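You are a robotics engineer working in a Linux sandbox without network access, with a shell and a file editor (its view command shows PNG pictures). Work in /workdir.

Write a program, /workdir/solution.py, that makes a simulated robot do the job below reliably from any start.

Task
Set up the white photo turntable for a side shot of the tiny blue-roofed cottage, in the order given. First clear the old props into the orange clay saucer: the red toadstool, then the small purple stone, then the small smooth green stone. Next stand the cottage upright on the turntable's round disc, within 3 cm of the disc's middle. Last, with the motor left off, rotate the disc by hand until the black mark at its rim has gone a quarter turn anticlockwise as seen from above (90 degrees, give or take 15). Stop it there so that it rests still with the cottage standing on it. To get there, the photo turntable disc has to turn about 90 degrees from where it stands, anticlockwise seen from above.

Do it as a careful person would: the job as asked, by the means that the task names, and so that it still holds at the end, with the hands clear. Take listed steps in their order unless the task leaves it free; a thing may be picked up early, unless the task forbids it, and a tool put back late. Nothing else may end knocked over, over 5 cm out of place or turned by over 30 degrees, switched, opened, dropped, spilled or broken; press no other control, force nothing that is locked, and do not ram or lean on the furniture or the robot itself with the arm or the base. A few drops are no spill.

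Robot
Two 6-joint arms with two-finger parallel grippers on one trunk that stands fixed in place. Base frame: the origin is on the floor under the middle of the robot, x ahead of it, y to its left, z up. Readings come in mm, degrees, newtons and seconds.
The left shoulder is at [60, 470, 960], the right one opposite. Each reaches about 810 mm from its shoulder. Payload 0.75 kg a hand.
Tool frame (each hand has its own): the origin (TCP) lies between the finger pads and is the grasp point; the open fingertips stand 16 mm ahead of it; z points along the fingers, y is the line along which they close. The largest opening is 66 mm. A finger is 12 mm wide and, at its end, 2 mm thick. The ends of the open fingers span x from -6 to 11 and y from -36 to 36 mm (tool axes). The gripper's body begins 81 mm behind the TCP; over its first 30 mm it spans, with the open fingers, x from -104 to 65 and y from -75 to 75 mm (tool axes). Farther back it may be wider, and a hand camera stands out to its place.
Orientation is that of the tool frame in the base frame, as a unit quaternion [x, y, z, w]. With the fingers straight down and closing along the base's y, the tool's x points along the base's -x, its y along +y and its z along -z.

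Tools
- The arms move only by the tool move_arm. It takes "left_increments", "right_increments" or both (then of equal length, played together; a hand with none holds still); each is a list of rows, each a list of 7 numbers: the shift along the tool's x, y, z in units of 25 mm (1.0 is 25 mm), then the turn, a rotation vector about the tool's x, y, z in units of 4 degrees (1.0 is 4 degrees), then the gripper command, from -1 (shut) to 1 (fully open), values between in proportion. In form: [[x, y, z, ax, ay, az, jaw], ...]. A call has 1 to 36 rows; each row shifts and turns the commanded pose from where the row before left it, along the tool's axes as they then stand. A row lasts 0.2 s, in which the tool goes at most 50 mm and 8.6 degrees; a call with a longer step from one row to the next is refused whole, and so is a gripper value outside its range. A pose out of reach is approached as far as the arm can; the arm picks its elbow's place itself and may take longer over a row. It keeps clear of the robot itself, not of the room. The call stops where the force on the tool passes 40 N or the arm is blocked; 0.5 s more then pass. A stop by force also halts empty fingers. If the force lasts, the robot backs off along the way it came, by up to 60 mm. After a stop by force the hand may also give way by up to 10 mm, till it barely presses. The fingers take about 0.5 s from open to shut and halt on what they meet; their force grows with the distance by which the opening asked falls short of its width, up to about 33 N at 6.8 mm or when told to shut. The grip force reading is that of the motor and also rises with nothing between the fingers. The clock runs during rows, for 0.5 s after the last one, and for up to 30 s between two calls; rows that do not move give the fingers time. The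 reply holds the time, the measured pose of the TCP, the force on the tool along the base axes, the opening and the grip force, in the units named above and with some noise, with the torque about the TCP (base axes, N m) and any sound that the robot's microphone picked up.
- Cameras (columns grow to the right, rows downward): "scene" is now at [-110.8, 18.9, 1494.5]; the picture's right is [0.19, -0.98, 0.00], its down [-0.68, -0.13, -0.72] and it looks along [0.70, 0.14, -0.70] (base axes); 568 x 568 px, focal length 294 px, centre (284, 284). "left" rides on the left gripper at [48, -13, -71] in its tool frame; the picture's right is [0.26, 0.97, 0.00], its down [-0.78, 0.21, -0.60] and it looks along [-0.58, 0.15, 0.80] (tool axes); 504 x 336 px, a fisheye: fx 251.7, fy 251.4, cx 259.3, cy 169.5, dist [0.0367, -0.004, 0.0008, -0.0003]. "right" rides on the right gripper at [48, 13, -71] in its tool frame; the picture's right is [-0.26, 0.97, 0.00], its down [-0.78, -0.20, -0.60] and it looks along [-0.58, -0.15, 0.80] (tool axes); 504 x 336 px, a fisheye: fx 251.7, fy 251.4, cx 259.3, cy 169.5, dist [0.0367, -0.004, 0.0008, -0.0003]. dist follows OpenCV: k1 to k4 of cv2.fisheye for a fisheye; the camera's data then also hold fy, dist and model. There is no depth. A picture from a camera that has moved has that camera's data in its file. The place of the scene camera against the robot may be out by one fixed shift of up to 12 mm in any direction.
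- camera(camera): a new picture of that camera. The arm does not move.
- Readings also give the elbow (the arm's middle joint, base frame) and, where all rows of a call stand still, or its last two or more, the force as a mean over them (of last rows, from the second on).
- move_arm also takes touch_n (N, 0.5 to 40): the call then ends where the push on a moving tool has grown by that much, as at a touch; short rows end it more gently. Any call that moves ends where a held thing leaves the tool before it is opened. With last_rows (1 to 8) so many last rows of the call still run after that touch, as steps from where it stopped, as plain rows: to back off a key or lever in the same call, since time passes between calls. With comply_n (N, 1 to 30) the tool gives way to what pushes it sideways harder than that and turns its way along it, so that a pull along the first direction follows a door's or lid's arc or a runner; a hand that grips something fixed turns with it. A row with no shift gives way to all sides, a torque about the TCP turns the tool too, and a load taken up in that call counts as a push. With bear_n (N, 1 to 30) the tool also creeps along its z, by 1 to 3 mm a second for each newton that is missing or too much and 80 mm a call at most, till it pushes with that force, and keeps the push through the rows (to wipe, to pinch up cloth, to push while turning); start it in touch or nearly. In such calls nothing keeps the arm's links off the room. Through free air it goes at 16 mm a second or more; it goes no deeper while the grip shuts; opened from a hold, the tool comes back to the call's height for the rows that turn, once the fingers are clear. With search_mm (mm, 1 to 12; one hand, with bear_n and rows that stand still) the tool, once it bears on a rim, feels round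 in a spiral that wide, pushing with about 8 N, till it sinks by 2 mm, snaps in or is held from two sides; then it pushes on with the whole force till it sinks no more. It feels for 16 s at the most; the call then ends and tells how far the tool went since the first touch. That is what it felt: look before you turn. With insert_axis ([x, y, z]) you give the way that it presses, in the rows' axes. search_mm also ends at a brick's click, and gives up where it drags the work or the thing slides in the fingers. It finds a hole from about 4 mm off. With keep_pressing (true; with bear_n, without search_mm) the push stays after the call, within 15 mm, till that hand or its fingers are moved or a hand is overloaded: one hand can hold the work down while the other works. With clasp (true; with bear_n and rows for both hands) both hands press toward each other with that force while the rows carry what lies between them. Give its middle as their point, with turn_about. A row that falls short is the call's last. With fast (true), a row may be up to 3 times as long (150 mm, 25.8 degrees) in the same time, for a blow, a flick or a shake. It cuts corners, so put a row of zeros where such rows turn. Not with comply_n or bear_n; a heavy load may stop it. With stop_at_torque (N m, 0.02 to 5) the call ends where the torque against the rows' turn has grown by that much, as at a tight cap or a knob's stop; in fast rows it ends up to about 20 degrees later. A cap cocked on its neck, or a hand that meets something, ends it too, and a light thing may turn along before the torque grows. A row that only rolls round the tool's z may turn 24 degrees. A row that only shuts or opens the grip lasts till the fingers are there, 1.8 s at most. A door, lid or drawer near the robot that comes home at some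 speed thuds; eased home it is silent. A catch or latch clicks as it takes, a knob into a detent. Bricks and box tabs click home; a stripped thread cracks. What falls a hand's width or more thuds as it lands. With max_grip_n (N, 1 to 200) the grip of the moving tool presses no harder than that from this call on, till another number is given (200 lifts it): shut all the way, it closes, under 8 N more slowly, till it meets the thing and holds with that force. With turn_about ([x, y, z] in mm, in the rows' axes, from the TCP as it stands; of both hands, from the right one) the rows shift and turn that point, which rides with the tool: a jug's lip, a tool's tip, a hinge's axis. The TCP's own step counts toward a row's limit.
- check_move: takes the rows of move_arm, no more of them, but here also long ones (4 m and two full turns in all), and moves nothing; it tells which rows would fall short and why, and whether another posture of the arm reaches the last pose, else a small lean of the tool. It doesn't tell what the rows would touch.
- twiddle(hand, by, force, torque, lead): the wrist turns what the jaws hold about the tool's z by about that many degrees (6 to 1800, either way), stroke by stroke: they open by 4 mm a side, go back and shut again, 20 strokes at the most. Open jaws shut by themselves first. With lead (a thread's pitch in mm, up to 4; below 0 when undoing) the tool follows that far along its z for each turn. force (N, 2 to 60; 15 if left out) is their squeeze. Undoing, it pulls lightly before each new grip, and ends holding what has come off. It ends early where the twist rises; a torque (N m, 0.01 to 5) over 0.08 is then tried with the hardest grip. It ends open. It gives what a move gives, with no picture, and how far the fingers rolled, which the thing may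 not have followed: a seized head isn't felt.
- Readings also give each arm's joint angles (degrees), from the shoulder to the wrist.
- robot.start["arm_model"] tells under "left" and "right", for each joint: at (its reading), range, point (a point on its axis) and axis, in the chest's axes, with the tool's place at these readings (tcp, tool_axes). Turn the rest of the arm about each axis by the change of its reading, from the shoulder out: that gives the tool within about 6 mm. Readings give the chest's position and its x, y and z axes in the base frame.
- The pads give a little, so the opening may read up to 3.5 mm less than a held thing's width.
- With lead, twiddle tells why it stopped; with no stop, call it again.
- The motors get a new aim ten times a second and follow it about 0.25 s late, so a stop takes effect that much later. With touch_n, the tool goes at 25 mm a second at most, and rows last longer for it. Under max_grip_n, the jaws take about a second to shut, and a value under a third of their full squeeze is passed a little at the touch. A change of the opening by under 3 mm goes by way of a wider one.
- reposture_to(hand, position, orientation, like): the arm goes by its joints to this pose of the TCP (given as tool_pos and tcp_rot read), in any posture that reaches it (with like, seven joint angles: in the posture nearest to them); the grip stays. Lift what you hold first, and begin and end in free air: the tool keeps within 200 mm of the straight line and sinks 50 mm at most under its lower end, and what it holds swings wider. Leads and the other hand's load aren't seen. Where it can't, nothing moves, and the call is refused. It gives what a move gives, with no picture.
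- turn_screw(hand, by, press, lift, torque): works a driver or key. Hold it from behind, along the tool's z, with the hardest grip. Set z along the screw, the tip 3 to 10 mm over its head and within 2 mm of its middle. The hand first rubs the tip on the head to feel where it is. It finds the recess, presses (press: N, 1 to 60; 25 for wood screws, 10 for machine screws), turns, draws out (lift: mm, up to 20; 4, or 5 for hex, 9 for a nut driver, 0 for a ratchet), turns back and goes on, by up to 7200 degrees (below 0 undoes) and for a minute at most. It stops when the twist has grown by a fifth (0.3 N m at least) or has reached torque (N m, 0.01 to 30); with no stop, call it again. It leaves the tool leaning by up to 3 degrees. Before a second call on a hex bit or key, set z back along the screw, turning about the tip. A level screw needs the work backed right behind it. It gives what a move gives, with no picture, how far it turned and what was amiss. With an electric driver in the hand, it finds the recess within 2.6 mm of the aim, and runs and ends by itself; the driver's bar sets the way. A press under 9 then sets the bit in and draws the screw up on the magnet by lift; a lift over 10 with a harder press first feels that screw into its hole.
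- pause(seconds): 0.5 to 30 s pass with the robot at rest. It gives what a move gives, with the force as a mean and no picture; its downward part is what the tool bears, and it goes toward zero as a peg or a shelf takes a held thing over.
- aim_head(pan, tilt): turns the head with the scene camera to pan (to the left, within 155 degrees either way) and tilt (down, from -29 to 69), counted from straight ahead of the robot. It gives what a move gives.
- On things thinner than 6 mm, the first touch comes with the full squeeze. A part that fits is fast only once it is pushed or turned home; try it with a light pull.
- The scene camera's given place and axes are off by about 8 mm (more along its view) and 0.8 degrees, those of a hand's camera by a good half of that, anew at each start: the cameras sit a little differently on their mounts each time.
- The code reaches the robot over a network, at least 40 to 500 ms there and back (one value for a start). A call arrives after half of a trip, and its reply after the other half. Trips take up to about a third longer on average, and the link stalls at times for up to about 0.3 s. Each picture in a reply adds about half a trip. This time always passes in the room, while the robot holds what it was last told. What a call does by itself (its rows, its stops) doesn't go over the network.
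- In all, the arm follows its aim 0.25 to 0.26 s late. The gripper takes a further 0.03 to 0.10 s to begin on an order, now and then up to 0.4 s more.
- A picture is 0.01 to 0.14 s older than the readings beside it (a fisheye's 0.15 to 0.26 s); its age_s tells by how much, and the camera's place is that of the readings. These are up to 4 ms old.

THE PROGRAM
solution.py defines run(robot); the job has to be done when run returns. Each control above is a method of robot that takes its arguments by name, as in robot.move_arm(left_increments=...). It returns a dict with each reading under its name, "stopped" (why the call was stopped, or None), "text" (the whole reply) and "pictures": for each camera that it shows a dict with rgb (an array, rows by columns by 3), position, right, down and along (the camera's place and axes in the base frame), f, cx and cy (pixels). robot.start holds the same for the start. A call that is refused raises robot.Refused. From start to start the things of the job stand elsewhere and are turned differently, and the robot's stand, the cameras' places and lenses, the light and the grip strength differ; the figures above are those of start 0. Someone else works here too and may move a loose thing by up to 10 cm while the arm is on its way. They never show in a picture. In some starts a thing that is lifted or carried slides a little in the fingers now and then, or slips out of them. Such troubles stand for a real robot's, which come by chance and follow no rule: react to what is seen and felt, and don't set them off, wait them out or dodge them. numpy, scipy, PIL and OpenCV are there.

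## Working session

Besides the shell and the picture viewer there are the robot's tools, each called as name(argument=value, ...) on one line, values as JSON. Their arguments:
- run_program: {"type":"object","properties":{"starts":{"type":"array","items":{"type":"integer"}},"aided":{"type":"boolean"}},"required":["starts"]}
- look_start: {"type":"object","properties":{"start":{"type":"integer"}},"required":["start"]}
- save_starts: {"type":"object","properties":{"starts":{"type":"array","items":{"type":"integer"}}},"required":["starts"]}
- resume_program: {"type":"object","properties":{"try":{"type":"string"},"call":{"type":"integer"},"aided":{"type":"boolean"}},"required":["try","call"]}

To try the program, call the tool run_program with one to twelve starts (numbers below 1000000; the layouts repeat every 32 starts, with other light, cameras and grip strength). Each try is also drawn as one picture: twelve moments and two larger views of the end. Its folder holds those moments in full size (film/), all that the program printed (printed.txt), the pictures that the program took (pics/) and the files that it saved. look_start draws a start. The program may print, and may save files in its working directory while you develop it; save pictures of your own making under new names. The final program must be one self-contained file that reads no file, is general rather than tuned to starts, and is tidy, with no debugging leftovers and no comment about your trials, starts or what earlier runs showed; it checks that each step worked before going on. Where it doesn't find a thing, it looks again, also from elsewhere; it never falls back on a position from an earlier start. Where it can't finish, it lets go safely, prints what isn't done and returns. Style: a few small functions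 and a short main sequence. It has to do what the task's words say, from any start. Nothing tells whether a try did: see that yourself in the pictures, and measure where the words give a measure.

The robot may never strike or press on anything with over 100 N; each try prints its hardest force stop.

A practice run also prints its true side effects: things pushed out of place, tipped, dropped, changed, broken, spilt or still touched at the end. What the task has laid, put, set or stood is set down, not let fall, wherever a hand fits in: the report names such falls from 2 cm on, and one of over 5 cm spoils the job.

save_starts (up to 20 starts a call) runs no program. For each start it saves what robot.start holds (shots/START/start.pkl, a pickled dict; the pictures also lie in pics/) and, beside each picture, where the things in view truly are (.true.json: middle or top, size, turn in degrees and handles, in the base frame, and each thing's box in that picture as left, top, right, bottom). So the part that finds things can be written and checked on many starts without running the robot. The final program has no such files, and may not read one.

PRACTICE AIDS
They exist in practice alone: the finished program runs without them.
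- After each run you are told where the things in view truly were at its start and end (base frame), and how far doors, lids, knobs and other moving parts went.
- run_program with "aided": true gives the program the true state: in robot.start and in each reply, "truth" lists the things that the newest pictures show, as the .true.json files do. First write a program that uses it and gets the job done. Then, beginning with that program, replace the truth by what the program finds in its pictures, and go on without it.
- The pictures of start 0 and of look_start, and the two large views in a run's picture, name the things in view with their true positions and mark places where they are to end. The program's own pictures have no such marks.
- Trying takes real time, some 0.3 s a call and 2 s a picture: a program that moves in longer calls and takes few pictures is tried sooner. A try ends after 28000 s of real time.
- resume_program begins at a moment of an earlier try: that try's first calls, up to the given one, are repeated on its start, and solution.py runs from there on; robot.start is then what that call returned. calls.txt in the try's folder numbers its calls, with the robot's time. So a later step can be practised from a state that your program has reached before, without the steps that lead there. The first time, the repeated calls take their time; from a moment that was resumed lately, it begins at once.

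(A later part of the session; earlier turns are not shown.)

```bash
cd /workdir; cat > tab.py <<'E'
import json,pickle,glob
for s in range(32):
    th={}
    others=set()
    for c in ['scene','left','right']:
        for t in json.load(open(f'shots/{s}/pics/000_{c}.true.json'))['things']:
            th[t['name']]=t
            if t['name'] not in ['clay toadstool','clay saucer','tumbled amethyst','tumbled jade','tiny cottage','turntable disc','photo turntable disc','photo turntable switch'] and 'size' in t:
                others.add((t['name'],tuple(t.get('centre',[])),tuple(t['size'])))
    d=pickle.load(open(f'shots/{s}/start.pkl','rb'))
    print('==',s,'L',d['left_tool_pos'],'R',d['right_tool_pos'],d['head pan, tilt'],d['chest position'],d['pictures']['scene']['position'],d['pictures']['scene']['f'])
    for n in ['clay toadstool','tumbled amethyst','tumbled jade','tiny cottage','clay saucer','turntable disc','photo turntable switch']:
        t=th.get(n)
        if t: print('  ',n,t.get('centre',t.get('top')),t.get('size'),t.get('yaw'),t.get('tilt'),t.get('foot_top_z'))
        else: print('  ',n,None)
    print('   ',others)
E
python3 tab.py
```

```text
== 0 L [305.3, 180.7, 1168.9] R [300.8, -470.6, 1157.9] [11.1, 44.2] [-0.0, -0.0, 960.0] [-110.8   18.9 1494.5] 294.3
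   clay toadstool [464.0, 146.0, 1002.0] [28.0, 28.0, 29.0] 28.0 0 [988.0, 1017.0]
   tumbled amethyst [491.0, 279.0, 997.0] [30.0, 21.0, 17.0] -55.0 0 [988.0, 1005.0]
   tumbled jade [385.0, -129.0, 889.0] [34.0, 27.0, 18.0] 180.0 0 [880.0, 898.0]
   tiny cottage [470.0, -35.0, 898.0] [36.0, 30.0, 37.0] -2.0 0 [880.0, 917.0]
   clay saucer [370.0, -28.0, 889.0] [92.0, 92.0, 18.0] -2.0 0 [880.0, 898.0]
   turntable disc [490.0, 220.0, 988.0] [140.0, 140.0] -90.0 None None
   photo turntable switch [327.0, 320.0, 932.0] None None None None
    {('clip jar', (430.0, -344.0, 962.0), (108.0, 107.0, 165.0)), ('clip jar', (430.0, -504.0, 962.0), (108.0, 107.0, 165.0)), ('small spray bottle', (570.0, -564.0, 992.0), (99.0, 52.0, 225.0))}
== 1 L [204.6, 697.5, 1160.4] R [300.4, -470.2, 1158.6] [15.2, 44.7] [0.1, -0.1, 960.1] [-112.8   25.6 1493.7] 216.1
   clay toadstool [511.0, 256.0, 1002.0] [28.0, 28.0, 29.0] 110.0 0 [988.0, 1017.0]
   tumbled amethyst [436.0, 224.0, 997.0] [30.0, 21.0, 17.0] 53.0 0 [988.0, 1005.0]
   tumbled jade [464.0, 35.0, 889.0] [34.0, 27.0, 18.0] 128.0 0 [880.0, 898.0]
   tiny cottage [511.0, -27.0, 898.0] [36.0, 30.0, 37.0] -139.0 0 [880.0, 917.0]
   clay saucer [370.0, 34.0, 889.0] [92.0, 92.0, 18.0] -11.0 0 [880.0, 898.0]
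   turntable disc [490.0, 270.0, 988.0] [140.0, 140.0] -90.0 None None
   photo turntable switch None
    {('small spray bottle', (570.0, -460.0, 992.0), (99.0, 52.0, 225.0)), ('clip jar', (430.0, -400.0, 962.0), (108.0, 107.0, 165.0)), ('clip jar', (430.0, -240.0, 962.0), (108.0, 107.0, 165.0))}
== 2 L [255.4, 656.2, 1161.0] R [267.2, -112.8, 1168.3] [4.8, 49.2] [-0.1, -0.1, 959.9] [-114.9    7.7 1486.2] 239.5
   clay toadstool [545.0, 248.0, 1002.0] [28.0, 28.0, 29.0] 47.0 0 [988.0, 1017.0]
   tumbled amethyst [569.0, 177.0, 997.0] [30.0, 21.0, 17.0] -30.0 0 [988.0, 1005.0]
   tumbled jade [524.0, -245.0, 889.0] [34.0, 27.0, 18.0] -38.0 0 [880.0, 898.0]
   tiny cottage [510.0, -126.0, 898.0] [36.0, 30.0, 37.0] -133.0 0 [880.0, 917.0]
   clay saucer [397.0, -112.0, 889.0] [92.0, 92.0, 18.0] -168.0 0 [880.0, 898.0]
   turntable disc [540.0, 220.0, 988.0] [140.0, 140.0] -90.0 None None
   photo turntable switch [377.0, 320.0, 932.0] None None None None
    {('clip jar', (480.0, -357.0, 962.0), (108.0, 107.0, 165.0)), ('fern leaf', (560.0, 800.0, 881.0), (96.0, 40.0, 2.0)), ('fern leaf', (420.0, 800.0, 881.0), (96.0, 40.0, 2.0))}
== 3 L [300.2, 470.4, 1163.0] R [265.5, -117.2, 1168.3] [-5.0, 54.1] [-0.2, -0.0, 960.1] [-121.2   -7.5 1478.5] 242.9
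   clay toadstool [466.0, 89.0, 1002.0] [28.0, 28.0, 29.0] 65.0 0 [988.0, 1017.0]
   tumbled amethyst [392.0, 175.0, 997.0] [30.0, 21.0, 17.0] -10.0 0 [988.0, 1005.0]
   tumbled jade [316.0, -254.0, 889.0] [34.0, 27.0, 18.0] 104.0 0 [880.0, 898.0]
   tiny cottage [456.0, -143.0, 898.0] [36.0, 30.0, 37.0] 33.0 0 [880.0, 917.0]
   clay saucer [357.0, -157.0, 889.0] [92.0, 92.0, 18.0] 160.0 0 [880.0, 898.0]
   turntable disc [440.0, 120.0, 988.0] [140.0, 140.0] -90.0 None None
   photo turntable switch [277.0, 220.0, 932.0] None None None None
    {('fern leaf', (320.0, 700.0, 881.0), (96.0, 40.0, 2.0)), ('fern leaf', (460.0, 700.0, 881.0), (96.0, 40.0, 2.0)), ('clip jar', (380.0, -399.0, 962.0), (108.0, 107.0, 165.0))}
== 4 L [203.0, 699.0, 1163.0] R [300.4, -469.8, 1158.3] [9.2, 32.4] [0.1, -0.0, 959.9] [-100.    17.3 1515.9] 287.9
   clay toadstool [589.0, 301.0, 1002.0] [28.0, 28.0, 29.0] 113.0 0 [988.0, 1017.0]
   tumbled amethyst [502.0, 310.0, 997.0] [30.0, 21.0, 17.0] -27.0 0 [988.0, 1005.0]
   tumbled jade [468.0, -78.0, 889.0] [34.0, 27.0, 18.0] -121.0 0 [880.0, 898.0]
   tiny cottage [533.0, 109.0, 898.0] [36.0, 30.0, 37.0] -40.0 0 [880.0, 917.0]
   clay saucer [520.0, 19.0, 889.0] [92.0, 92.0, 18.0] 177.0 0 [880.0, 898.0]
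   turntable disc [540.0, 320.0, 988.0] [140.0, 140.0] -90.0 None None
   photo turntable switch None
    {('clip jar', (480.0, -351.0, 962.0), (108.0, 107.0, 165.0)), ('clip jar', (480.0, -191.0, 962.0), (108.0, 107.0, 165.0)), ('small spray bottle', (620.0, -411.0, 992.0), (99.0, 52.0, 225.0))}
== 5 L [263.7, 120.7, 1169.2] R [268.0, -111.2, 1168.1] [7.8, 53.5] [0.2, -0.0, 959.9] [-120.8   11.7 1479.5] 295.2
   clay toadstool [386.0, 193.0, 1002.0] [28.0, 28.0, 29.0] -21.0 0 [988.0, 1017.0]
   tumbled amethyst [383.0, 241.0, 997.0] [30.0, 21.0, 17.0] 80.0 0 [988.0, 1005.0]
   tumbled jade [443.0, -261.0, 889.0] [34.0, 27.0, 18.0] -155.0 0 [880.0, 898.0]
   tiny cottage [449.0, -170.0, 898.0] [36.0, 30.0, 37.0] -119.0 0 [880.0, 917.0]
   clay saucer [322.0, -21.0, 889.0] [92.0, 92.0, 18.0] 19.0 0 [880.0, 898.0]
   turntable disc [440.0, 220.0, 988.0] [140.0, 140.0] -90.0 None None
   photo turntable switch [277.0, 320.0, 932.0] None None None None
    {('clip jar', (380.0, -347.0, 962.0), (108.0, 107.0, 165.0))}
== 6 L [314.9, 276.5, 1169.6] R [300.7, -469.9, 1157.8] [15.1, 32.0] [-0.0, -0.2, 960.1] [-102.2   28.3 1516.5] 249.0
   clay toadstool [577.0, 316.0, 1002.0] [28.0, 28.0, 29.0] -73.0 0 [988.0, 1017.0]
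   tumbled amethyst [465.0, 372.0, 997.0] [30.0, 21.0, 17.0] 7.0 0 [988.0, 1005.0]
   tumbled jade [475.0, -80.0, 889.0] [34.0, 27.0, 18.0] 19.0 0 [880.0, 898.0]
   tiny cottage [551.0, 30.0, 898.0] [36.0, 30.0, 37.0] -142.0 0 [880.0, 917.0]
   clay saucer [453.0, 38.0, 889.0] [92.0, 92.0, 18.0] -164.0 0 [880.0, 898.0]
   turntable disc [540.0, 320.0, 988.0] [140.0, 140.0] -90.0 None None
   photo turntable switch [377.0, 420.0, 932.0] None None None None
    {('clip jar', (480.0, -413.0, 962.0), (108.0, 107.0, 165.0)), ('clip jar', (480.0, -253.0, 962.0), (108.0, 107.0, 165.0)), ('small spray bottle', (620.0, -473.0, 992.0), (99.0, 52.0, 225.0))}
== 7 L [180.1, 711.1, 1162.4] R [300.5, -469.9, 1158.6] [17.9, 44.2] [0.1, 0.1, 960.1] [-113.6   30.1 1494.5] 293.2
   clay toadstool [498.0, 312.0, 1002.0] [28.0, 28.0, 29.0] 59.0 0 [988.0, 1017.0]
   tumbled amethyst [437.0, 361.0, 997.0] [30.0, 21.0, 17.0] 121.0 0 [988.0, 1005.0]
   tumbled jade [449.0, -68.0, 889.0] [34.0, 27.0, 18.0] -65.0 0 [880.0, 898.0]
   tiny cottage [529.0, 58.0, 898.0] [36.0, 30.0, 37.0] 96.0 0 [880.0, 917.0]
   clay saucer [298.0, 65.0, 889.0] [92.0, 92.0, 18.0] -105.0 0 [880.0, 898.0]
   turntable disc [440.0, 320.0, 988.0] [140.0, 140.0] -90.0 None None
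   photo turntable switch None
    {('clip jar', (380.0, -409.0, 962.0), (108.0, 107.0, 165.0)), ('small spray bottle', (520.0, -469.0, 992.0), (99.0, 52.0, 225.0)), ('clip jar', (380.0, -249.0, 962.0), (108.0, 107.0, 165.0))}
== 8 L [202.5, 698.7, 1164.1] R [300.4, -470.3, 1158.8] [20.0, 41.9] [-0.2, 0.1, 959.9] [-112.7   34.4 1498.4] 250.1
   clay toadstool [583.0, 270.0, 1002.0] [28.0, 28.0, 29.0] 0.0 0 [988.0, 1017.0]
   tumbled amethyst [614.0, 340.0, 997.0] [30.0, 21.0, 17.0] 59.0 0 [988.0, 1005.0]
   tumbled jade [521.0, -68.0, 889.0] [34.0, 27.0, 18.0] 125.0 0 [880.0, 898.0]
   tiny cottage [573.0, 39.0, 898.0] [36.0, 30.0, 37.0] 69.0 0 [880.0, 917.0]
   clay saucer [415.0, 46.0, 889.0] [92.0, 92.0, 18.0] -9.0 0 [880.0, 898.0]
   turntable disc [540.0, 320.0, 988.0] [140.0, 140.0] -90.0 None None
   photo turntable switch None
    {('clip jar', (480.0, -354.0, 962.0), (108.0, 107.0, 165.0)), ('clip jar', (480.0, -194.0, 962.0), (108.0, 107.0, 165.0)), ('small spray bottle', (620.0, -414.0, 992.0), (99.0, 52.0, 225.0))}
== 9 L [303.4, 184.3, 1168.9] R [300.5, -470.1, 1158.3] [13.4, 48.6] [0.1, -0.0, 960.0] [-116.4   21.6 1487.2] 235.1
   clay toadstool [565.0, 262.0, 1002.0] [28.0, 28.0, 29.0] -135.0 0 [988.0, 1017.0]
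   tumbled amethyst [510.0, 194.0, 997.0] [30.0, 21.0, 17.0] 87.0 0 [988.0, 1005.0]
   tumbled jade [345.0, -200.0, 889.0] [34.0, 27.0, 18.0] -51.0 0 [880.0, 898.0]
   tiny cottage [448.0, -83.0, 898.0] [36.0, 30.0, 37.0] -1.0 0 [880.0, 917.0]
   clay saucer [349.0, -37.0, 889.0] [92.0, 92.0, 18.0] -69.0 0 [880.0, 898.0]
   turntable disc [490.0, 220.0, 988.0] [140.0, 140.0] -90.0 None None
   photo turntable switch [327.0, 320.0, 932.0] None None None None
    {('clip jar', (430.0, -498.0, 962.0), (108.0, 107.0, 165.0)), ('small spray bottle', (570.0, -558.0, 992.0), (99.0, 52.0, 225.0)), ('clip jar', (430.0, -338.0, 962.0), (108.0, 107.0, 165.0))}
== 10 L [266.6, 115.1, 1168.9] R [276.6, -87.4, 1167.8] [7.7, 44.0] [0.2, 0.1, 960.0] [-109.6   13.1 1494.8] 292.8
   clay toadstool [388.0, 197.0, 1002.0] [28.0, 28.0, 29.0] -8.0 0 [988.0, 1017.0]
   tumbled amethyst [410.0, 291.0, 997.0] [30.0, 21.0, 17.0] -63.0 0 [988.0, 1005.0]
   tumbled jade [449.0, -160.0, 889.0] [34.0, 27.0, 18.0] 72.0 0 [880.0, 898.0]
   tiny cottage [314.0, -5.0, 898.0] [36.0, 30.0, 37.0] -163.0 0 [880.0, 917.0]
   clay saucer [295.0, -156.0, 889.0] [92.0, 92.0, 18.0] 178.0 0 [880.0, 898.0]
   turntable disc [440.0, 220.0, 988.0] [140.0, 140.0] -90.0 None None
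   photo turntable switch [277.0, 320.0, 932.0] None None None None
    {('clip jar', (380.0, -464.0, 962.0), (108.0, 107.0, 165.0)), ('clip jar', (380.0, -304.0, 962.0), (108.0, 107.0, 165.0))}
== 11 L [213.9, 691.4, 1163.2] R [301.0, -470.0, 1158.5] [12.7, 35.6] [0.1, -0.1, 960.1] [-103.6   23.3 1509.8] 284.1
   clay toadstool [560.0, 322.0, 1002.0] [28.0, 28.0, 29.0] 131.0 0 [988.0, 1017.0]
   tumbled amethyst [535.0, 257.0, 997.0] [30.0, 21.0, 17.0] 40.0 0 [988.0, 1005.0]
   tumbled jade [487.0, -108.0, 889.0] [34.0, 27.0, 18.0] 147.0 0 [880.0, 898.0]
   tiny cottage [601.0, -2.0, 898.0] [36.0, 30.0, 37.0] 163.0 0 [880.0, 917.0]
   clay saucer [425.0, 18.0, 889.0] [92.0, 92.0, 18.0] 29.0 0 [880.0, 898.0]
   turntable disc [490.0, 270.0, 988.0] [140.0, 140.0] -90.0 None None
   photo turntable switch None
    {('clip jar', (430.0, -456.0, 962.0), (108.0, 107.0, 165.0)), ('clip jar', (430.0, -296.0, 962.0), (108.0, 107.0, 165.0)), ('small spray bottle', (570.0, -516.0, 992.0), (99.0, 52.0, 225.0))}
== 12 L [196.2, 702.9, 1161.9] R [300.4, -470.5, 1158.7] [15.9, 50.2] [0.1, 0.1, 959.9] [-119.3   24.9 1484.6] 239.5
   clay toadstool [465.0, 258.0, 1002.0] [28.0, 28.0, 29.0] 138.0 0 [988.0, 1017.0]
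   tumbled amethyst [472.0, 335.0, 997.0] [30.0, 21.0, 17.0] 167.0 0 [988.0, 1005.0]
   tumbled jade [421.0, 73.0, 889.0] [34.0, 27.0, 18.0] 17.0 0 [880.0, 898.0]
   tiny cottage [585.0, 84.0, 898.0] [36.0, 30.0, 37.0] -114.0 0 [880.0, 917.0]
   clay saucer [400.0, -56.0, 889.0] [92.0, 92.0, 18.0] -24.0 0 [880.0, 898.0]
   turntable disc [440.0, 320.0, 988.0] [140.0, 140.0] -90.0 None None
   photo turntable switch None
    {('small spray bottle', (520.0, -475.0, 992.0), (99.0, 52.0, 225.0)), ('clip jar', (380.0, -255.0, 962.0), (108.0, 107.0, 165.0)), ('clip jar', (380.0, -415.0, 962.0), (108.0, 107.0, 165.0))}
== 13 L [300.6, 469.9, 1165.4] R [292.2, -201.2, 1168.8] [-12.7, 44.5] [0.0, 0.0, 960.1] [-111.7  -21.5 1494. ] 234.2
   clay toadstool [534.0, 57.0, 1002.0] [28.0, 28.0, 29.0] -8.0 0 [988.0, 1017.0]
   tumbled amethyst [425.0, 113.0, 997.0] [30.0, 21.0, 17.0] 114.0 0 [988.0, 1005.0]
   tumbled jade [493.0, -352.0, 889.0] [34.0, 27.0, 18.0] 30.0 0 [880.0, 898.0]
   tiny cottage [556.0, -287.0, 898.0] [36.0, 30.0, 37.0] -29.0 0 [880.0, 917.0]
   clay saucer [365.0, -165.0, 889.0] [92.0, 92.0, 18.0] 53.0 0 [880.0, 898.0]
   turntable disc [490.0, 70.0, 988.0] [140.0, 140.0] -90.0 None None
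   photo turntable switch [327.0, 170.0, 932.0] None None None None
    {('fern leaf', (370.0, 650.0, 881.0), (96.0, 40.0, 2.0)), ('clip jar', (430.0, -486.0, 962.0), (108.0, 107.0, 165.0)), ('fern leaf', (510.0, 650.0, 881.0), (96.0, 40.0, 2.0))}
== 14 L [274.9, 223.7, 1169.5] R [300.6, -470.1, 1158.5] [14.3, 40.5] [0.1, -0.1, 960.2] [-108.4   25.1 1500.9] 238.9
   clay toadstool [431.0, 246.0, 1002.0] [28.0, 28.0, 29.0] 163.0 0 [988.0, 1017.0]
   tumbled amethyst [491.0, 344.0, 997.0] [30.0, 21.0, 17.0] -95.0 0 [988.0, 1005.0]
   tumbled jade [389.0, -103.0, 889.0] [34.0, 27.0, 18.0] -11.0 0 [880.0, 898.0]
   tiny cottage [571.0, 65.0, 898.0] [36.0, 30.0, 37.0] -134.0 0 [880.0, 917.0]
   clay saucer [477.0, 10.0, 889.0] [92.0, 92.0, 18.0] -18.0 0 [880.0, 898.0]
   turntable disc [490.0, 320.0, 988.0] [140.0, 140.0] -90.0 None None
   photo turntable switch [327.0, 420.0, 932.0] None None None None
    {('clip jar', (430.0, -348.0, 962.0), (108.0, 107.0, 165.0)), ('small spray bottle', (570.0, -408.0, 992.0), (99.0, 52.0, 225.0)), ('clip jar', (430.0, -188.0, 962.0), (108.0, 107.0, 165.0))}
== 15 L [182.1, 710.0, 1162.6] R [300.5, -469.9, 1158.7] [13.2, 38.5] [-0.1, -0.0, 960.1] [-106.2   23.7 1504.5] 218.1
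   clay toadstool [475.0, 378.0, 1002.0] [28.0, 28.0, 29.0] -114.0 0 [988.0, 1017.0]
   tumbled amethyst [541.0, 346.0, 997.0] [30.0, 21.0, 17.0] -179.0 0 [988.0, 1005.0]
   tumbled jade [521.0, 8.0, 889.0] [34.0, 27.0, 18.0] -20.0 0 [880.0, 898.0]
   tiny cottage [580.0, 88.0, 898.0] [36.0, 30.0, 37.0] 0.0 0 [880.0, 917.0]
   clay saucer [417.0, 72.0, 889.0] [92.0, 92.0, 18.0] -164.0 0 [880.0, 898.0]
   turntable disc [540.0, 320.0, 988.0] [140.0, 140.0] -90.0 None None
   photo turntable switch [377.0, 420.0, 932.0] None None None None
    {('fern leaf', (420.0, 900.0, 881.0), (96.0, 40.0, 2.0)), ('small spray bottle', (637.0, -440.0, 992.0), (99.0, 52.0, 225.0)), ('clip jar', (496.0, -220.0, 962.0), (108.0, 107.0, 165.0)), ('clip jar', (496.0, -380.0, 962.0), (108.0, 107.0, 165.0))}
== 16 L [260.7, 128.1, 1168.2] R [263.0, -122.4, 1168.7] [4.2, 53.4] [-0.0, 0.1, 959.8] [-120.     6.3 1479.7] 261.5
   clay toadstool [523.0, 208.0, 1002.0] [28.0, 28.0, 29.0] 31.0 0 [988.0, 1017.0]
   tumbled amethyst [469.0, 238.0, 997.0] [30.0, 21.0, 17.0] 48.0 0 [988.0, 1005.0]
   tumbled jade [494.0, -157.0, 889.0] [34.0, 27.0, 18.0] 46.0 0 [880.0, 898.0]
   tiny cottage [568.0, -171.0, 898.0] [36.0, 30.0, 37.0] -126.0 0 [880.0, 917.0]
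   clay saucer [389.0, -64.0, 889.0] [92.0, 92.0, 18.0] 18.0 0 [880.0, 898.0]
   turntable disc [490.0, 170.0, 988.0] [140.0, 140.0] -90.0 None None
   photo turntable switch [327.0, 270.0, 932.0] None None None None
    {('clip jar', (430.0, -386.0, 962.0), (108.0, 107.0, 165.0))}
== 17 L [279.9, 218.5, 1169.9] R [300.6, -469.9, 1158.1] [19.2, 43.3] [-0.0, 0.1, 960.0] [-113.5   32.5 1496. ] 268.1
   clay toadstool [473.0, 316.0, 1002.0] [28.0, 28.0, 29.0] 21.0 0 [988.0, 1017.0]
   tumbled amethyst [417.0, 291.0, 997.0] [30.0, 21.0, 17.0] -87.0 0 [988.0, 1005.0]
   tumbled jade [458.0, -73.0, 889.0] [34.0, 27.0, 18.0] -153.0 0 [880.0, 898.0]
   tiny cottage [559.0, 16.0, 898.0] [36.0, 30.0, 37.0] -94.0 0 [880.0, 917.0]
   clay saucer [414.0, 87.0, 889.0] [92.0, 92.0, 18.0] 118.0 0 [880.0, 898.0]
   turntable disc [440.0, 320.0, 988.0] [140.0, 140.0] -90.0 None None
   photo turntable switch [277.0, 420.0, 932.0] None None None None
    {('clip jar', (380.0, -366.0, 962.0), (108.0, 107.0, 165.0)), ('clip jar', (380.0, -206.0, 962.0), (108.0, 107.0, 165.0)), ('small spray bottle', (520.0, -426.0, 992.0), (99.0, 52.0, 225.0))}
== 18 L [307.0, 178.3, 1168.5] R [300.5, -470.3, 1158.1] [8.5, 50.0] [0.1, 0.1, 960.0] [-116.6   13.5 1484.9] 226.7
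   clay toadstool [412.0, 142.0, 1002.0] [28.0, 28.0, 29.0] -35.0 0 [988.0, 1017.0]
   tumbled amethyst [438.0, 233.0, 997.0] [30.0, 21.0, 17.0] -98.0 0 [988.0, 1005.0]
   tumbled jade [379.0, -172.0, 889.0] [34.0, 27.0, 18.0] -19.0 0 [880.0, 898.0]
   tiny cottage [507.0, -135.0, 898.0] [36.0, 30.0, 37.0] 99.0 0 [880.0, 917.0]
   clay saucer [432.0, -10.0, 889.0] [92.0, 92.0, 18.0] -105.0 0 [880.0, 898.0]
   turntable disc [440.0, 220.0, 988.0] [140.0, 140.0] -90.0 None None
   photo turntable switch [277.0, 320.0, 932.0] None None None None
    {('clip jar', (380.0, -308.0, 962.0), (108.0, 107.0, 165.0)), ('clip jar', (380.0, -468.0, 962.0), (108.0, 107.0, 165.0)), ('small spray bottle', (520.0, -528.0, 992.0), (99.0, 52.0, 225.0))}
== 19 L [220.4, 686.8, 1162.6] R [300.6, -470.3, 1158.7] [9.6, 37.4] [-0.1, 0.2, 960.1] [-103.9   17.5 1506.6] 282.0
   clay toadstool [622.0, 280.0, 1002.0] [28.0, 28.0, 29.0] -86.0 0 [988.0, 1017.0]
   tumbled amethyst [527.0, 286.0, 997.0] [30.0, 21.0, 17.0] -61.0 0 [988.0, 1005.0]
   tumbled jade [500.0, -218.0, 889.0] [34.0, 27.0, 18.0] -90.0 0 [880.0, 898.0]
   tiny cottage [615.0, 2.0, 898.0] [36.0, 30.0, 37.0] -11.0 0 [880.0, 917.0]
   clay saucer [450.0, 43.0, 889.0] [92.0, 92.0, 18.0] -13.0 0 [880.0, 898.0]
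   turntable disc [590.0, 270.0, 988.0] [140.0, 140.0] -90.0 None None
   photo turntable switch None
    {('fern leaf', (470.0, 850.0, 881.0), (96.0, 40.0, 2.0)), ('clip jar', (530.0, -467.0, 962.0), (108.0, 107.0, 165.0)), ('clip jar', (530.0, -307.0, 962.0), (108.0, 107.0, 165.0))}
== 20 L [293.1, 199.2, 1168.9] R [300.5, -470.5, 1157.8] [15.3, 42.2] [-0.0, 0.0, 959.9] [-110.5   26.5 1498. ] 269.4
   clay toadstool [528.0, 193.0, 1002.0] [28.0, 28.0, 29.0] 82.0 0 [988.0, 1017.0]
   tumbled amethyst [514.0, 322.0, 997.0] [30.0, 21.0, 17.0] -172.0 0 [988.0, 1005.0]
   tumbled jade [576.0, -131.0, 889.0] [34.0, 27.0, 18.0] 83.0 0 [880.0, 898.0]
   tiny cottage [669.0, -100.0, 898.0] [36.0, 30.0, 37.0] -166.0 0 [880.0, 917.0]
   clay saucer [469.0, -61.0, 889.0] [92.0, 92.0, 18.0] -5.0 0 [880.0, 898.0]
   turntable disc [590.0, 270.0, 988.0] [140.0, 140.0] -90.0 None None
   photo turntable switch [427.0, 370.0, 932.0] None None None None
    {('small spray bottle', (670.0, -510.0, 992.0), (99.0, 52.0, 225.0)), ('clip jar', (530.0, -450.0, 962.0), (108.0, 107.0, 165.0)), ('clip jar', (530.0, -290.0, 962.0), (108.0, 107.0, 165.0))}
== 21 L [260.3, 129.5, 1168.5] R [300.7, -469.9, 1158.0] [4.4, 40.8] [0.1, -0.1, 959.9] [-105.9    7.8 1500.3] 241.4
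   clay toadstool [387.0, 168.0, 1002.0] [28.0, 28.0, 29.0] -175.0 0 [988.0, 1017.0]
   tumbled amethyst [416.0, 231.0, 997.0] [30.0, 21.0, 17.0] 75.0 0 [988.0, 1005.0]
   tumbled jade [301.0, -213.0, 889.0] [34.0, 27.0, 18.0] -152.0 0 [880.0, 898.0]
   tiny cottage [513.0, -42.0, 898.0] [36.0, 30.0, 37.0] 111.0 0 [880.0, 917.0]
   clay saucer [385.0, -136.0, 889.0] [92.0, 92.0, 18.0] -90.0 0 [880.0, 898.0]
   turntable disc [440.0, 220.0, 988.0] [140.0, 140.0] -90.0 None None
   photo turntable switch [277.0, 320.0, 932.0] None None None None
    {('clip jar', (380.0, -521.0, 962.0), (108.0, 107.0, 165.0)), ('small spray bottle', (520.0, -581.0, 992.0), (99.0, 52.0, 225.0)), ('clip jar', (380.0, -361.0, 962.0), (108.0, 107.0, 165.0))}
== 22 L [306.2, 178.9, 1168.8] R [300.5, -470.2, 1158.2] [12.8, 40.8] [0.2, 0.1, 959.8] [-108.1   22.5 1500.4] 251.3
   clay toadstool [473.0, 349.0, 1002.0] [28.0, 28.0, 29.0] 47.0 0 [988.0, 1017.0]
   tumbled amethyst [434.0, 297.0, 997.0] [30.0, 21.0, 17.0] -77.0 0 [988.0, 1005.0]
   tumbled jade [459.0, -162.0, 889.0] [34.0, 27.0, 18.0] -174.0 0 [880.0, 898.0]
   tiny cottage [497.0, -59.0, 898.0] [36.0, 30.0, 37.0] -165.0 0 [880.0, 917.0]
   clay saucer [347.0, -92.0, 889.0] [92.0, 92.0, 18.0] -26.0 0 [880.0, 898.0]
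   turntable disc [440.0, 270.0, 988.0] [140.0, 140.0] -90.0 None None
   photo turntable switch [277.0, 370.0, 932.0] None None None None
    {('clip jar', (380.0, -280.0, 962.0), (108.0, 107.0, 165.0)), ('clip jar', (380.0, -440.0, 962.0), (108.0, 107.0, 165.0)), ('small spray bottle', (520.0, -500.0, 992.0), (99.0, 52.0, 225.0))}
== 23 L [300.4, 188.6, 1168.7] R [276.6, -88.9, 1167.9] [16.1, 41.0] [-0.0, 0.1, 960.1] [-109.7   28.  1500. ] 243.1
   clay toadstool [512.0, 301.0, 1002.0] [28.0, 28.0, 29.0] -84.0 0 [988.0, 1017.0]
   tumbled amethyst [567.0, 286.0, 997.0] [30.0, 21.0, 17.0] 42.0 0 [988.0, 1005.0]
   tumbled jade [495.0, -150.0, 889.0] [34.0, 27.0, 18.0] -113.0 0 [880.0, 898.0]
   tiny cottage [683.0, -83.0, 898.0] [36.0, 30.0, 37.0] 22.0 0 [880.0, 917.0]
   clay saucer [492.0, 10.0, 889.0] [92.0, 92.0, 18.0] 42.0 0 [880.0, 898.0]
   turntable disc [590.0, 270.0, 988.0] [140.0, 140.0] -90.0 None None
   photo turntable switch [427.0, 370.0, 932.0] None None None None
    {('clip jar', (530.0, -294.0, 962.0), (108.0, 107.0, 165.0))}
== 24 L [290.9, 203.0, 1168.9] R [300.6, -470.1, 1158.6] [-1.0, 53.9] [-0.2, 0.0, 960.0] [-1.2060e+02 -1.4000e+00  1.4788e+03] 215.1
   clay toadstool [535.0, 187.0, 1002.0] [28.0, 28.0, 29.0] 76.0 0 [988.0, 1017.0]
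   tumbled amethyst [496.0, 244.0, 997.0] [30.0, 21.0, 17.0] 82.0 0 [988.0, 1005.0]
   tumbled jade [490.0, -173.0, 889.0] [34.0, 27.0, 18.0] 51.0 0 [880.0, 898.0]
   tiny cottage [557.0, -58.0, 898.0] [36.0, 30.0, 37.0] -11.0 0 [880.0, 917.0]
   clay saucer [416.0, -5.0, 889.0] [92.0, 92.0, 18.0] -26.0 0 [880.0, 898.0]
   turntable disc [540.0, 220.0, 988.0] [140.0, 140.0] -90.0 None None
   photo turntable switch [377.0, 320.0, 932.0] None None None None
    {('clip jar', (480.0, -295.0, 962.0), (108.0, 107.0, 165.0)), ('small spray bottle', (620.0, -515.0, 992.0), (99.0, 52.0, 225.0)), ('clip jar', (480.0, -455.0, 962.0), (108.0, 107.0, 165.0))}
== 25 L [262.1, 124.9, 1168.8] R [273.6, -96.7, 1168.7] [3.2, 38.7] [0.1, 0.1, 960.1] [-103.8    5.9 1504.2] 233.2
   clay toadstool [371.0, 151.0, 1002.0] [28.0, 28.0, 29.0] 154.0 0 [988.0, 1017.0]
   tumbled amethyst [467.0, 143.0, 997.0] [30.0, 21.0, 17.0] -2.0 0 [988.0, 1005.0]
   tumbled jade [464.0, -163.0, 889.0] [34.0, 27.0, 18.0] 79.0 0 [880.0, 898.0]
   tiny cottage [334.0, 1.0, 898.0] [36.0, 30.0, 37.0] 103.0 0 [880.0, 917.0]
   clay saucer [324.0, -138.0, 889.0] [92.0, 92.0, 18.0] -36.0 0 [880.0, 898.0]
   turntable disc [440.0, 220.0, 988.0] [140.0, 140.0] -90.0 None None
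   photo turntable switch [277.0, 320.0, 932.0] None None None None
    {('clip jar', (380.0, -349.0, 962.0), (108.0, 107.0, 165.0))}
== 26 L [255.8, 136.8, 1168.6] R [300.6, -470.0, 1157.7] [14.8, 53.3] [0.0, 0.1, 959.9] [-122.7   22.4 1479.7] 237.1
   clay toadstool [365.0, 196.0, 1002.0] [28.0, 28.0, 29.0] -36.0 0 [988.0, 1017.0]
   tumbled amethyst [496.0, 212.0, 997.0] [30.0, 21.0, 17.0] 130.0 0 [988.0, 1005.0]
   tumbled jade [461.0, -152.0, 889.0] [34.0, 27.0, 18.0] -109.0 0 [880.0, 898.0]
   tiny cottage [454.0, -25.0, 898.0] [36.0, 30.0, 37.0] 93.0 0 [880.0, 917.0]
   clay saucer [331.0, -32.0, 889.0] [92.0, 92.0, 18.0] 90.0 0 [880.0, 898.0]
   turntable disc [440.0, 220.0, 988.0] [140.0, 140.0] -90.0 None None
   photo turntable switch [277.0, 320.0, 932.0] None None None None
    {('small spray bottle', (520.0, -526.0, 992.0), (99.0, 52.0, 225.0)), ('clip jar', (380.0, -466.0, 962.0), (108.0, 107.0, 165.0)), ('clip jar', (380.0, -306.0, 962.0), (108.0, 107.0, 165.0))}
== 27 L [290.0, 203.4, 1168.5] R [300.3, -469.8, 1158.2] [9.0, 35.0] [-0.1, -0.0, 960.0] [-101.8   16.7 1511. ] 231.4
   clay toadstool [581.0, 338.0, 1002.0] [28.0, 28.0, 29.0] -13.0 0 [988.0, 1017.0]
   tumbled amethyst [573.0, 274.0, 997.0] [30.0, 21.0, 17.0] 11.0 0 [988.0, 1005.0]
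   tumbled jade [568.0, -46.0, 889.0] [34.0, 27.0, 18.0] -17.0 0 [880.0, 898.0]
   tiny cottage [472.0, 18.0, 898.0] [36.0, 30.0, 37.0] -4.0 0 [880.0, 917.0]
   clay saucer [478.0, -120.0, 889.0] [92.0, 92.0, 18.0] -18.0 0 [880.0, 898.0]
   turntable disc [540.0, 270.0, 988.0] [140.0, 140.0] -90.0 None None
   photo turntable switch [377.0, 370.0, 932.0] None None None None
    {('clip jar', (504.0, -430.0, 962.0), (108.0, 107.0, 165.0)), ('clip jar', (504.0, -270.0, 962.0), (108.0, 107.0, 165.0)), ('small spray bottle', (644.0, -490.0, 992.0), (99.0, 52.0, 225.0))}
== 28 L [219.4, 686.8, 1161.6] R [300.3, -470.1, 1158.3] [18.1, 40.0] [0.1, -0.1, 960.0] [-109.8   31.7 1501.8] 261.2
   clay toadstool [617.0, 227.0, 1002.0] [28.0, 28.0, 29.0] 41.0 0 [988.0, 1017.0]
   tumbled amethyst [546.0, 279.0, 997.0] [30.0, 21.0, 17.0] -143.0 0 [988.0, 1005.0]
   tumbled jade [601.0, -89.0, 889.0] [34.0, 27.0, 18.0] 56.0 0 [880.0, 898.0]
   tiny cottage [536.0, -34.0, 898.0] [36.0, 30.0, 37.0] 35.0 0 [880.0, 917.0]
   clay saucer [402.0, 22.0, 889.0] [92.0, 92.0, 18.0] 36.0 0 [880.0, 898.0]
   turntable disc [540.0, 270.0, 988.0] [140.0, 140.0] -90.0 None None
   photo turntable switch None
    {('clip jar', (480.0, -295.0, 962.0), (108.0, 107.0, 165.0)), ('small spray bottle', (620.0, -515.0, 992.0), (99.0, 52.0, 225.0)), ('clip jar', (480.0, -455.0, 962.0), (108.0, 107.0, 165.0))}
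== 29 L [307.1, 176.9, 1169.2] R [300.5, -470.1, 1158.2] [12.9, 34.8] [-0.1, 0.2, 960.1] [-103.    23.7 1511.4] 228.0
   clay toadstool [415.0, 173.0, 1002.0] [28.0, 28.0, 29.0] -55.0 0 [988.0, 1017.0]
   tumbled amethyst [449.0, 230.0, 997.0] [30.0, 21.0, 17.0] 171.0 0 [988.0, 1005.0]
   tumbled jade [542.0, -145.0, 889.0] [34.0, 27.0, 18.0] 21.0 0 [880.0, 898.0]
   tiny cottage [488.0, -43.0, 898.0] [36.0, 30.0, 37.0] -99.0 0 [880.0, 917.0]
   clay saucer [372.0, -54.0, 889.0] [92.0, 92.0, 18.0] -2.0 0 [880.0, 898.0]
   turntable disc [490.0, 170.0, 988.0] [140.0, 140.0] -90.0 None None
   photo turntable switch [327.0, 270.0, 932.0] None None None None
    {('small spray bottle', (570.0, -615.0, 992.0), (99.0, 52.0, 225.0)), ('clip jar', (430.0, -555.0, 962.0), (108.0, 107.0, 165.0)), ('clip jar', (430.0, -395.0, 962.0), (108.0, 107.0, 165.0))}
== 30 L [305.7, 179.8, 1168.2] R [300.5, -470.1, 1158.6] [11.2, 47.7] [0.1, 0.2, 959.9] [-114.6   18.2 1488.6] 256.7
   clay toadstool [393.0, 203.0, 1002.0] [28.0, 28.0, 29.0] 49.0 0 [988.0, 1017.0]
   tumbled amethyst [461.0, 265.0, 997.0] [30.0, 21.0, 17.0] -69.0 0 [988.0, 1005.0]
   tumbled jade [384.0, -48.0, 889.0] [34.0, 27.0, 18.0] -90.0 0 [880.0, 898.0]
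   tiny cottage [413.0, -102.0, 898.0] [36.0, 30.0, 37.0] 34.0 0 [880.0, 917.0]
   clay saucer [302.0, -167.0, 889.0] [92.0, 92.0, 18.0] -19.0 0 [880.0, 898.0]
   turntable disc [440.0, 220.0, 988.0] [140.0, 140.0] -90.0 None None
   photo turntable switch [277.0, 320.0, 932.0] None None None None
    {('clip jar', (380.0, -360.0, 962.0), (108.0, 107.0, 165.0)), ('clip jar', (380.0, -520.0, 962.0), (108.0, 107.0, 165.0)), ('small spray bottle', (520.0, -580.0, 992.0), (99.0, 52.0, 225.0))}
== 31 L [264.9, 645.8, 1160.1] R [269.3, -107.8, 1168.3] [-1.5, 34.2] [0.1, -0.0, 959.9] [-100.    -2.8 1512.4] 267.6
   clay toadstool [670.0, 135.0, 1002.0] [28.0, 28.0, 29.0] -1.0 0 [988.0, 1017.0]
   tumbled amethyst [627.0, 191.0, 997.0] [30.0, 21.0, 17.0] -152.0 0 [988.0, 1005.0]
   tumbled jade [484.0, -251.0, 889.0] [34.0, 27.0, 18.0] -62.0 0 [880.0, 898.0]
   tiny cottage [632.0, -213.0, 898.0] [36.0, 30.0, 37.0] -175.0 0 [880.0, 917.0]
   clay saucer [450.0, -90.0, 889.0] [92.0, 92.0, 18.0] 83.0 0 [880.0, 898.0]
   turntable disc [590.0, 170.0, 988.0] [140.0, 140.0] -90.0 None None
   photo turntable switch None
    {('fern leaf', (470.0, 750.0, 881.0), (96.0, 40.0, 2.0))}
```

```bash
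cd /workdir; mkdir -p v; cat > mont.py <<'E'
import pickle,numpy as np,cv2
for k in range(4):
    ims=[]
    for s in range(8*k,8*k+8):
        d=pickle.load(open(f'shots/{s}/start.pkl','rb'))
        im=d['pictures']['scene']['rgb'][130:430,40:540,::-1].copy()
        cv2.putText(im,str(s),(5,20),0,.7,(0,255,255),2)
        ims.append(im)
    cv2.imwrite(f'v/m{k}.png',np.vstack([np.hstack(ims[i:i+2]) for i in range(0,8,2)]))
E
python3 mont.py
```

```text
(no output)
```

View /workdir/v/m0.png

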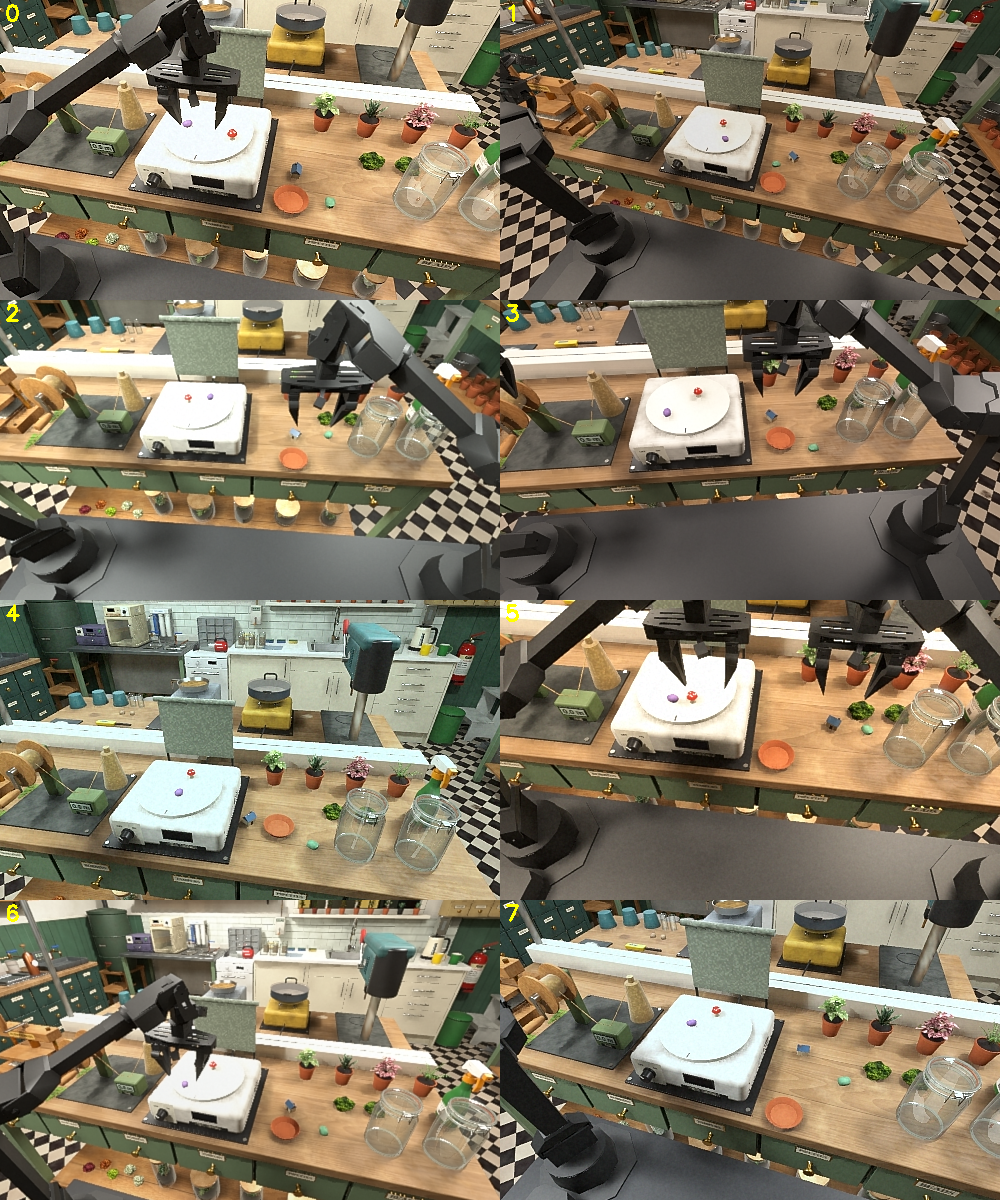

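View /workdir/v/m1.png

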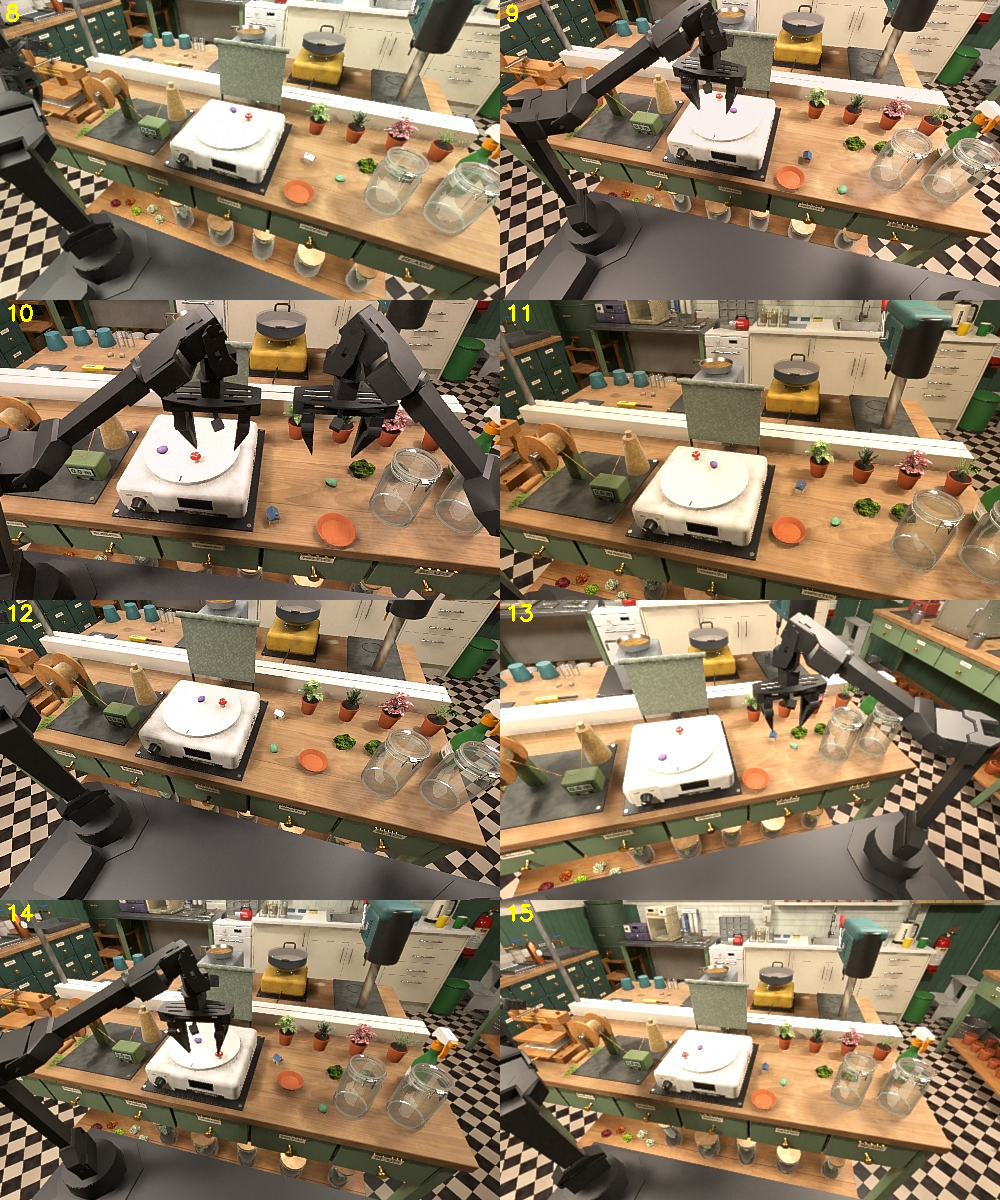

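View /workdir/v/m2.png

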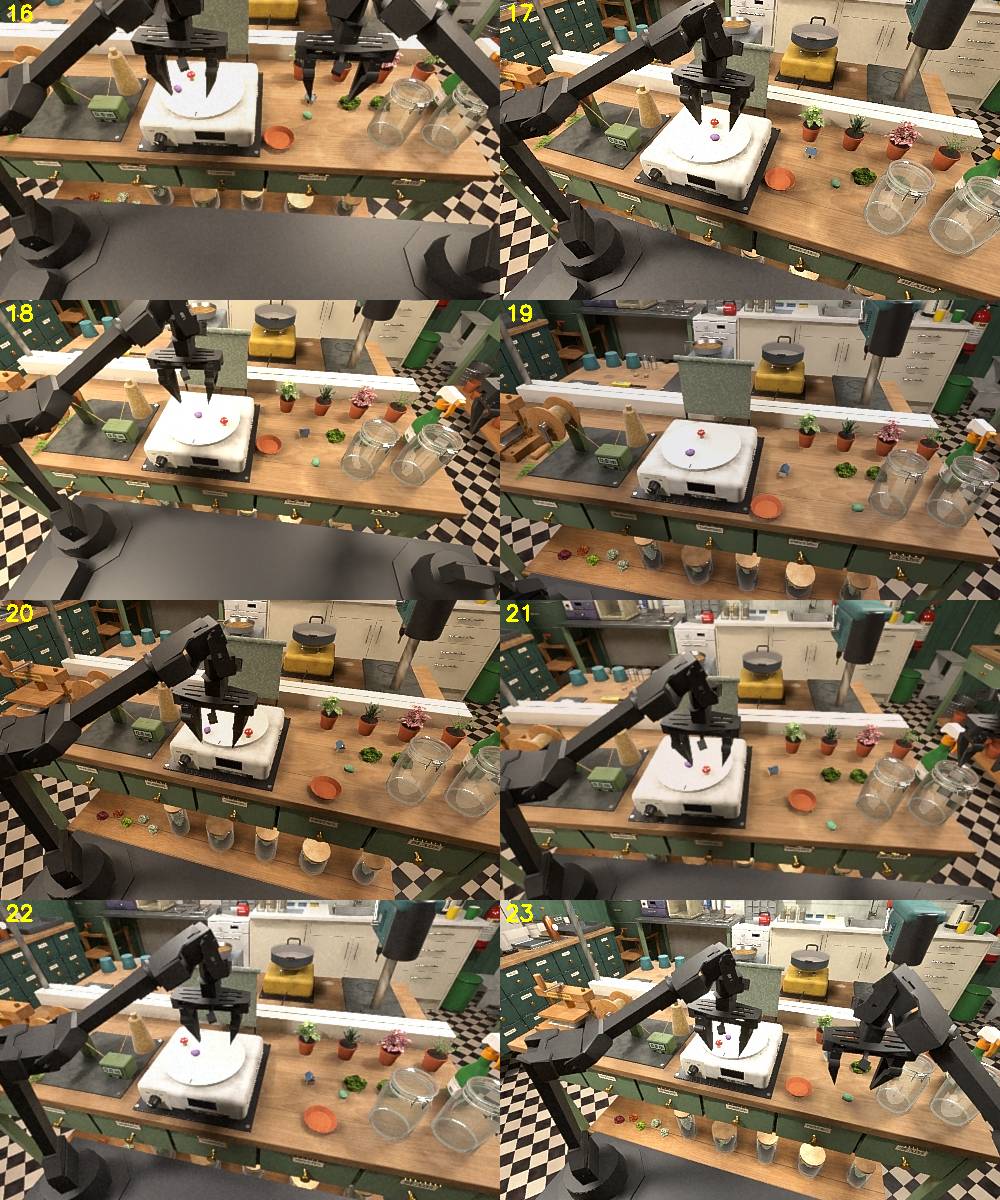

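View /workdir/v/m3.png

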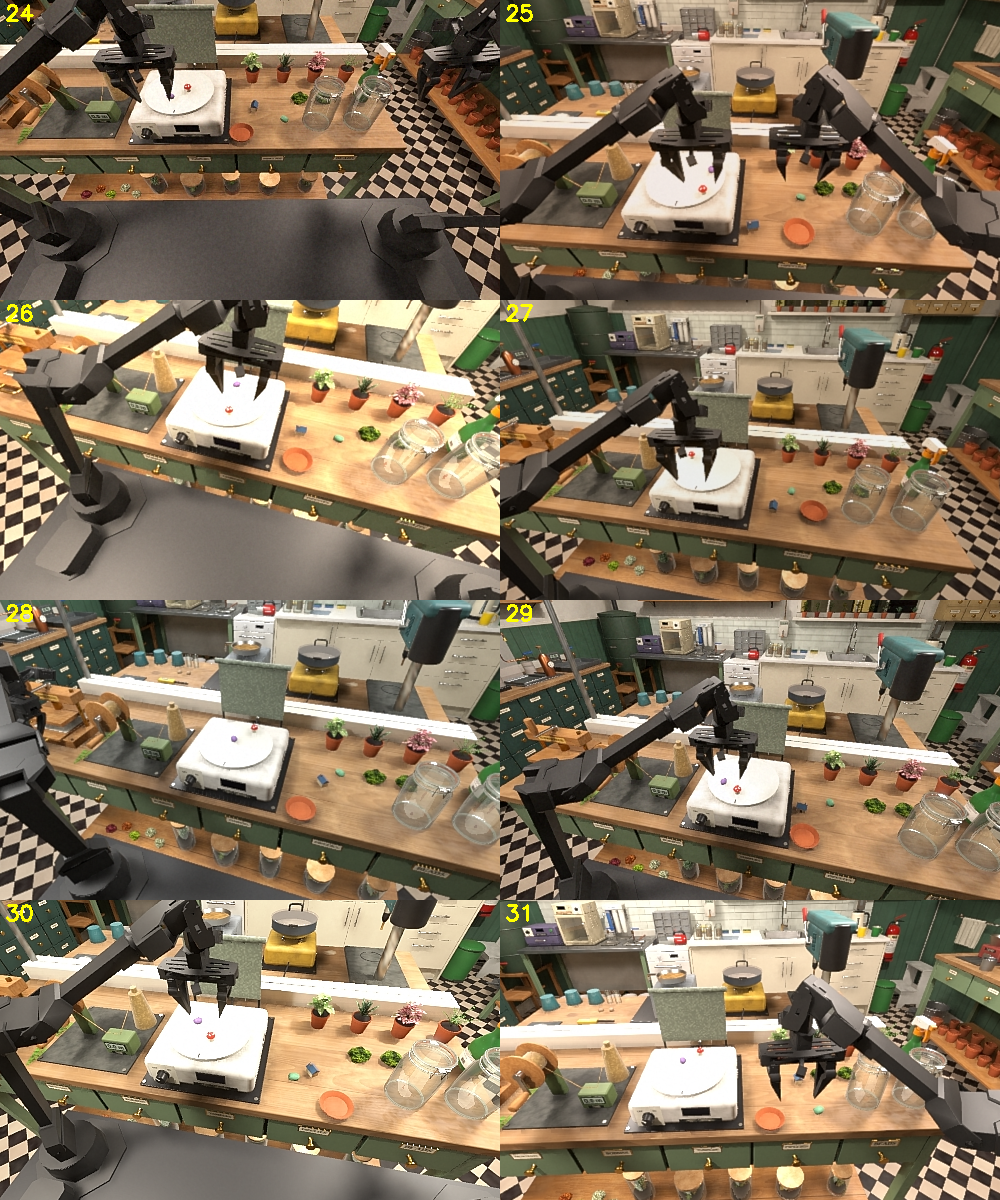

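```bash
cd /workdir; cat > z.py <<'E'
import pickle,numpy as np,cv2
d=pickle.load(open(f'shots/11/start.pkl','rb'))
im=d['pictures']['scene']['rgb'][190:400,140:440,::-1]
cv2.imwrite('v/a.png',cv2.resize(im,None,fx=4,fy=4,interpolation=cv2.INTER_CUBIC))
ims=[]
for s in [0,5,10,17,22,26]:
    d=pickle.load(open(f'shots/{s}/start.pkl','rb'))
    ims.append(d['pictures']['left']['rgb'][:,:,::-1])
cv2.imwrite('v/b.png',np.vstack([np.hstack(ims[i:i+2]) for i in range(0,6,2)]))
E
python3 z.py
```

```text
(no output)
```

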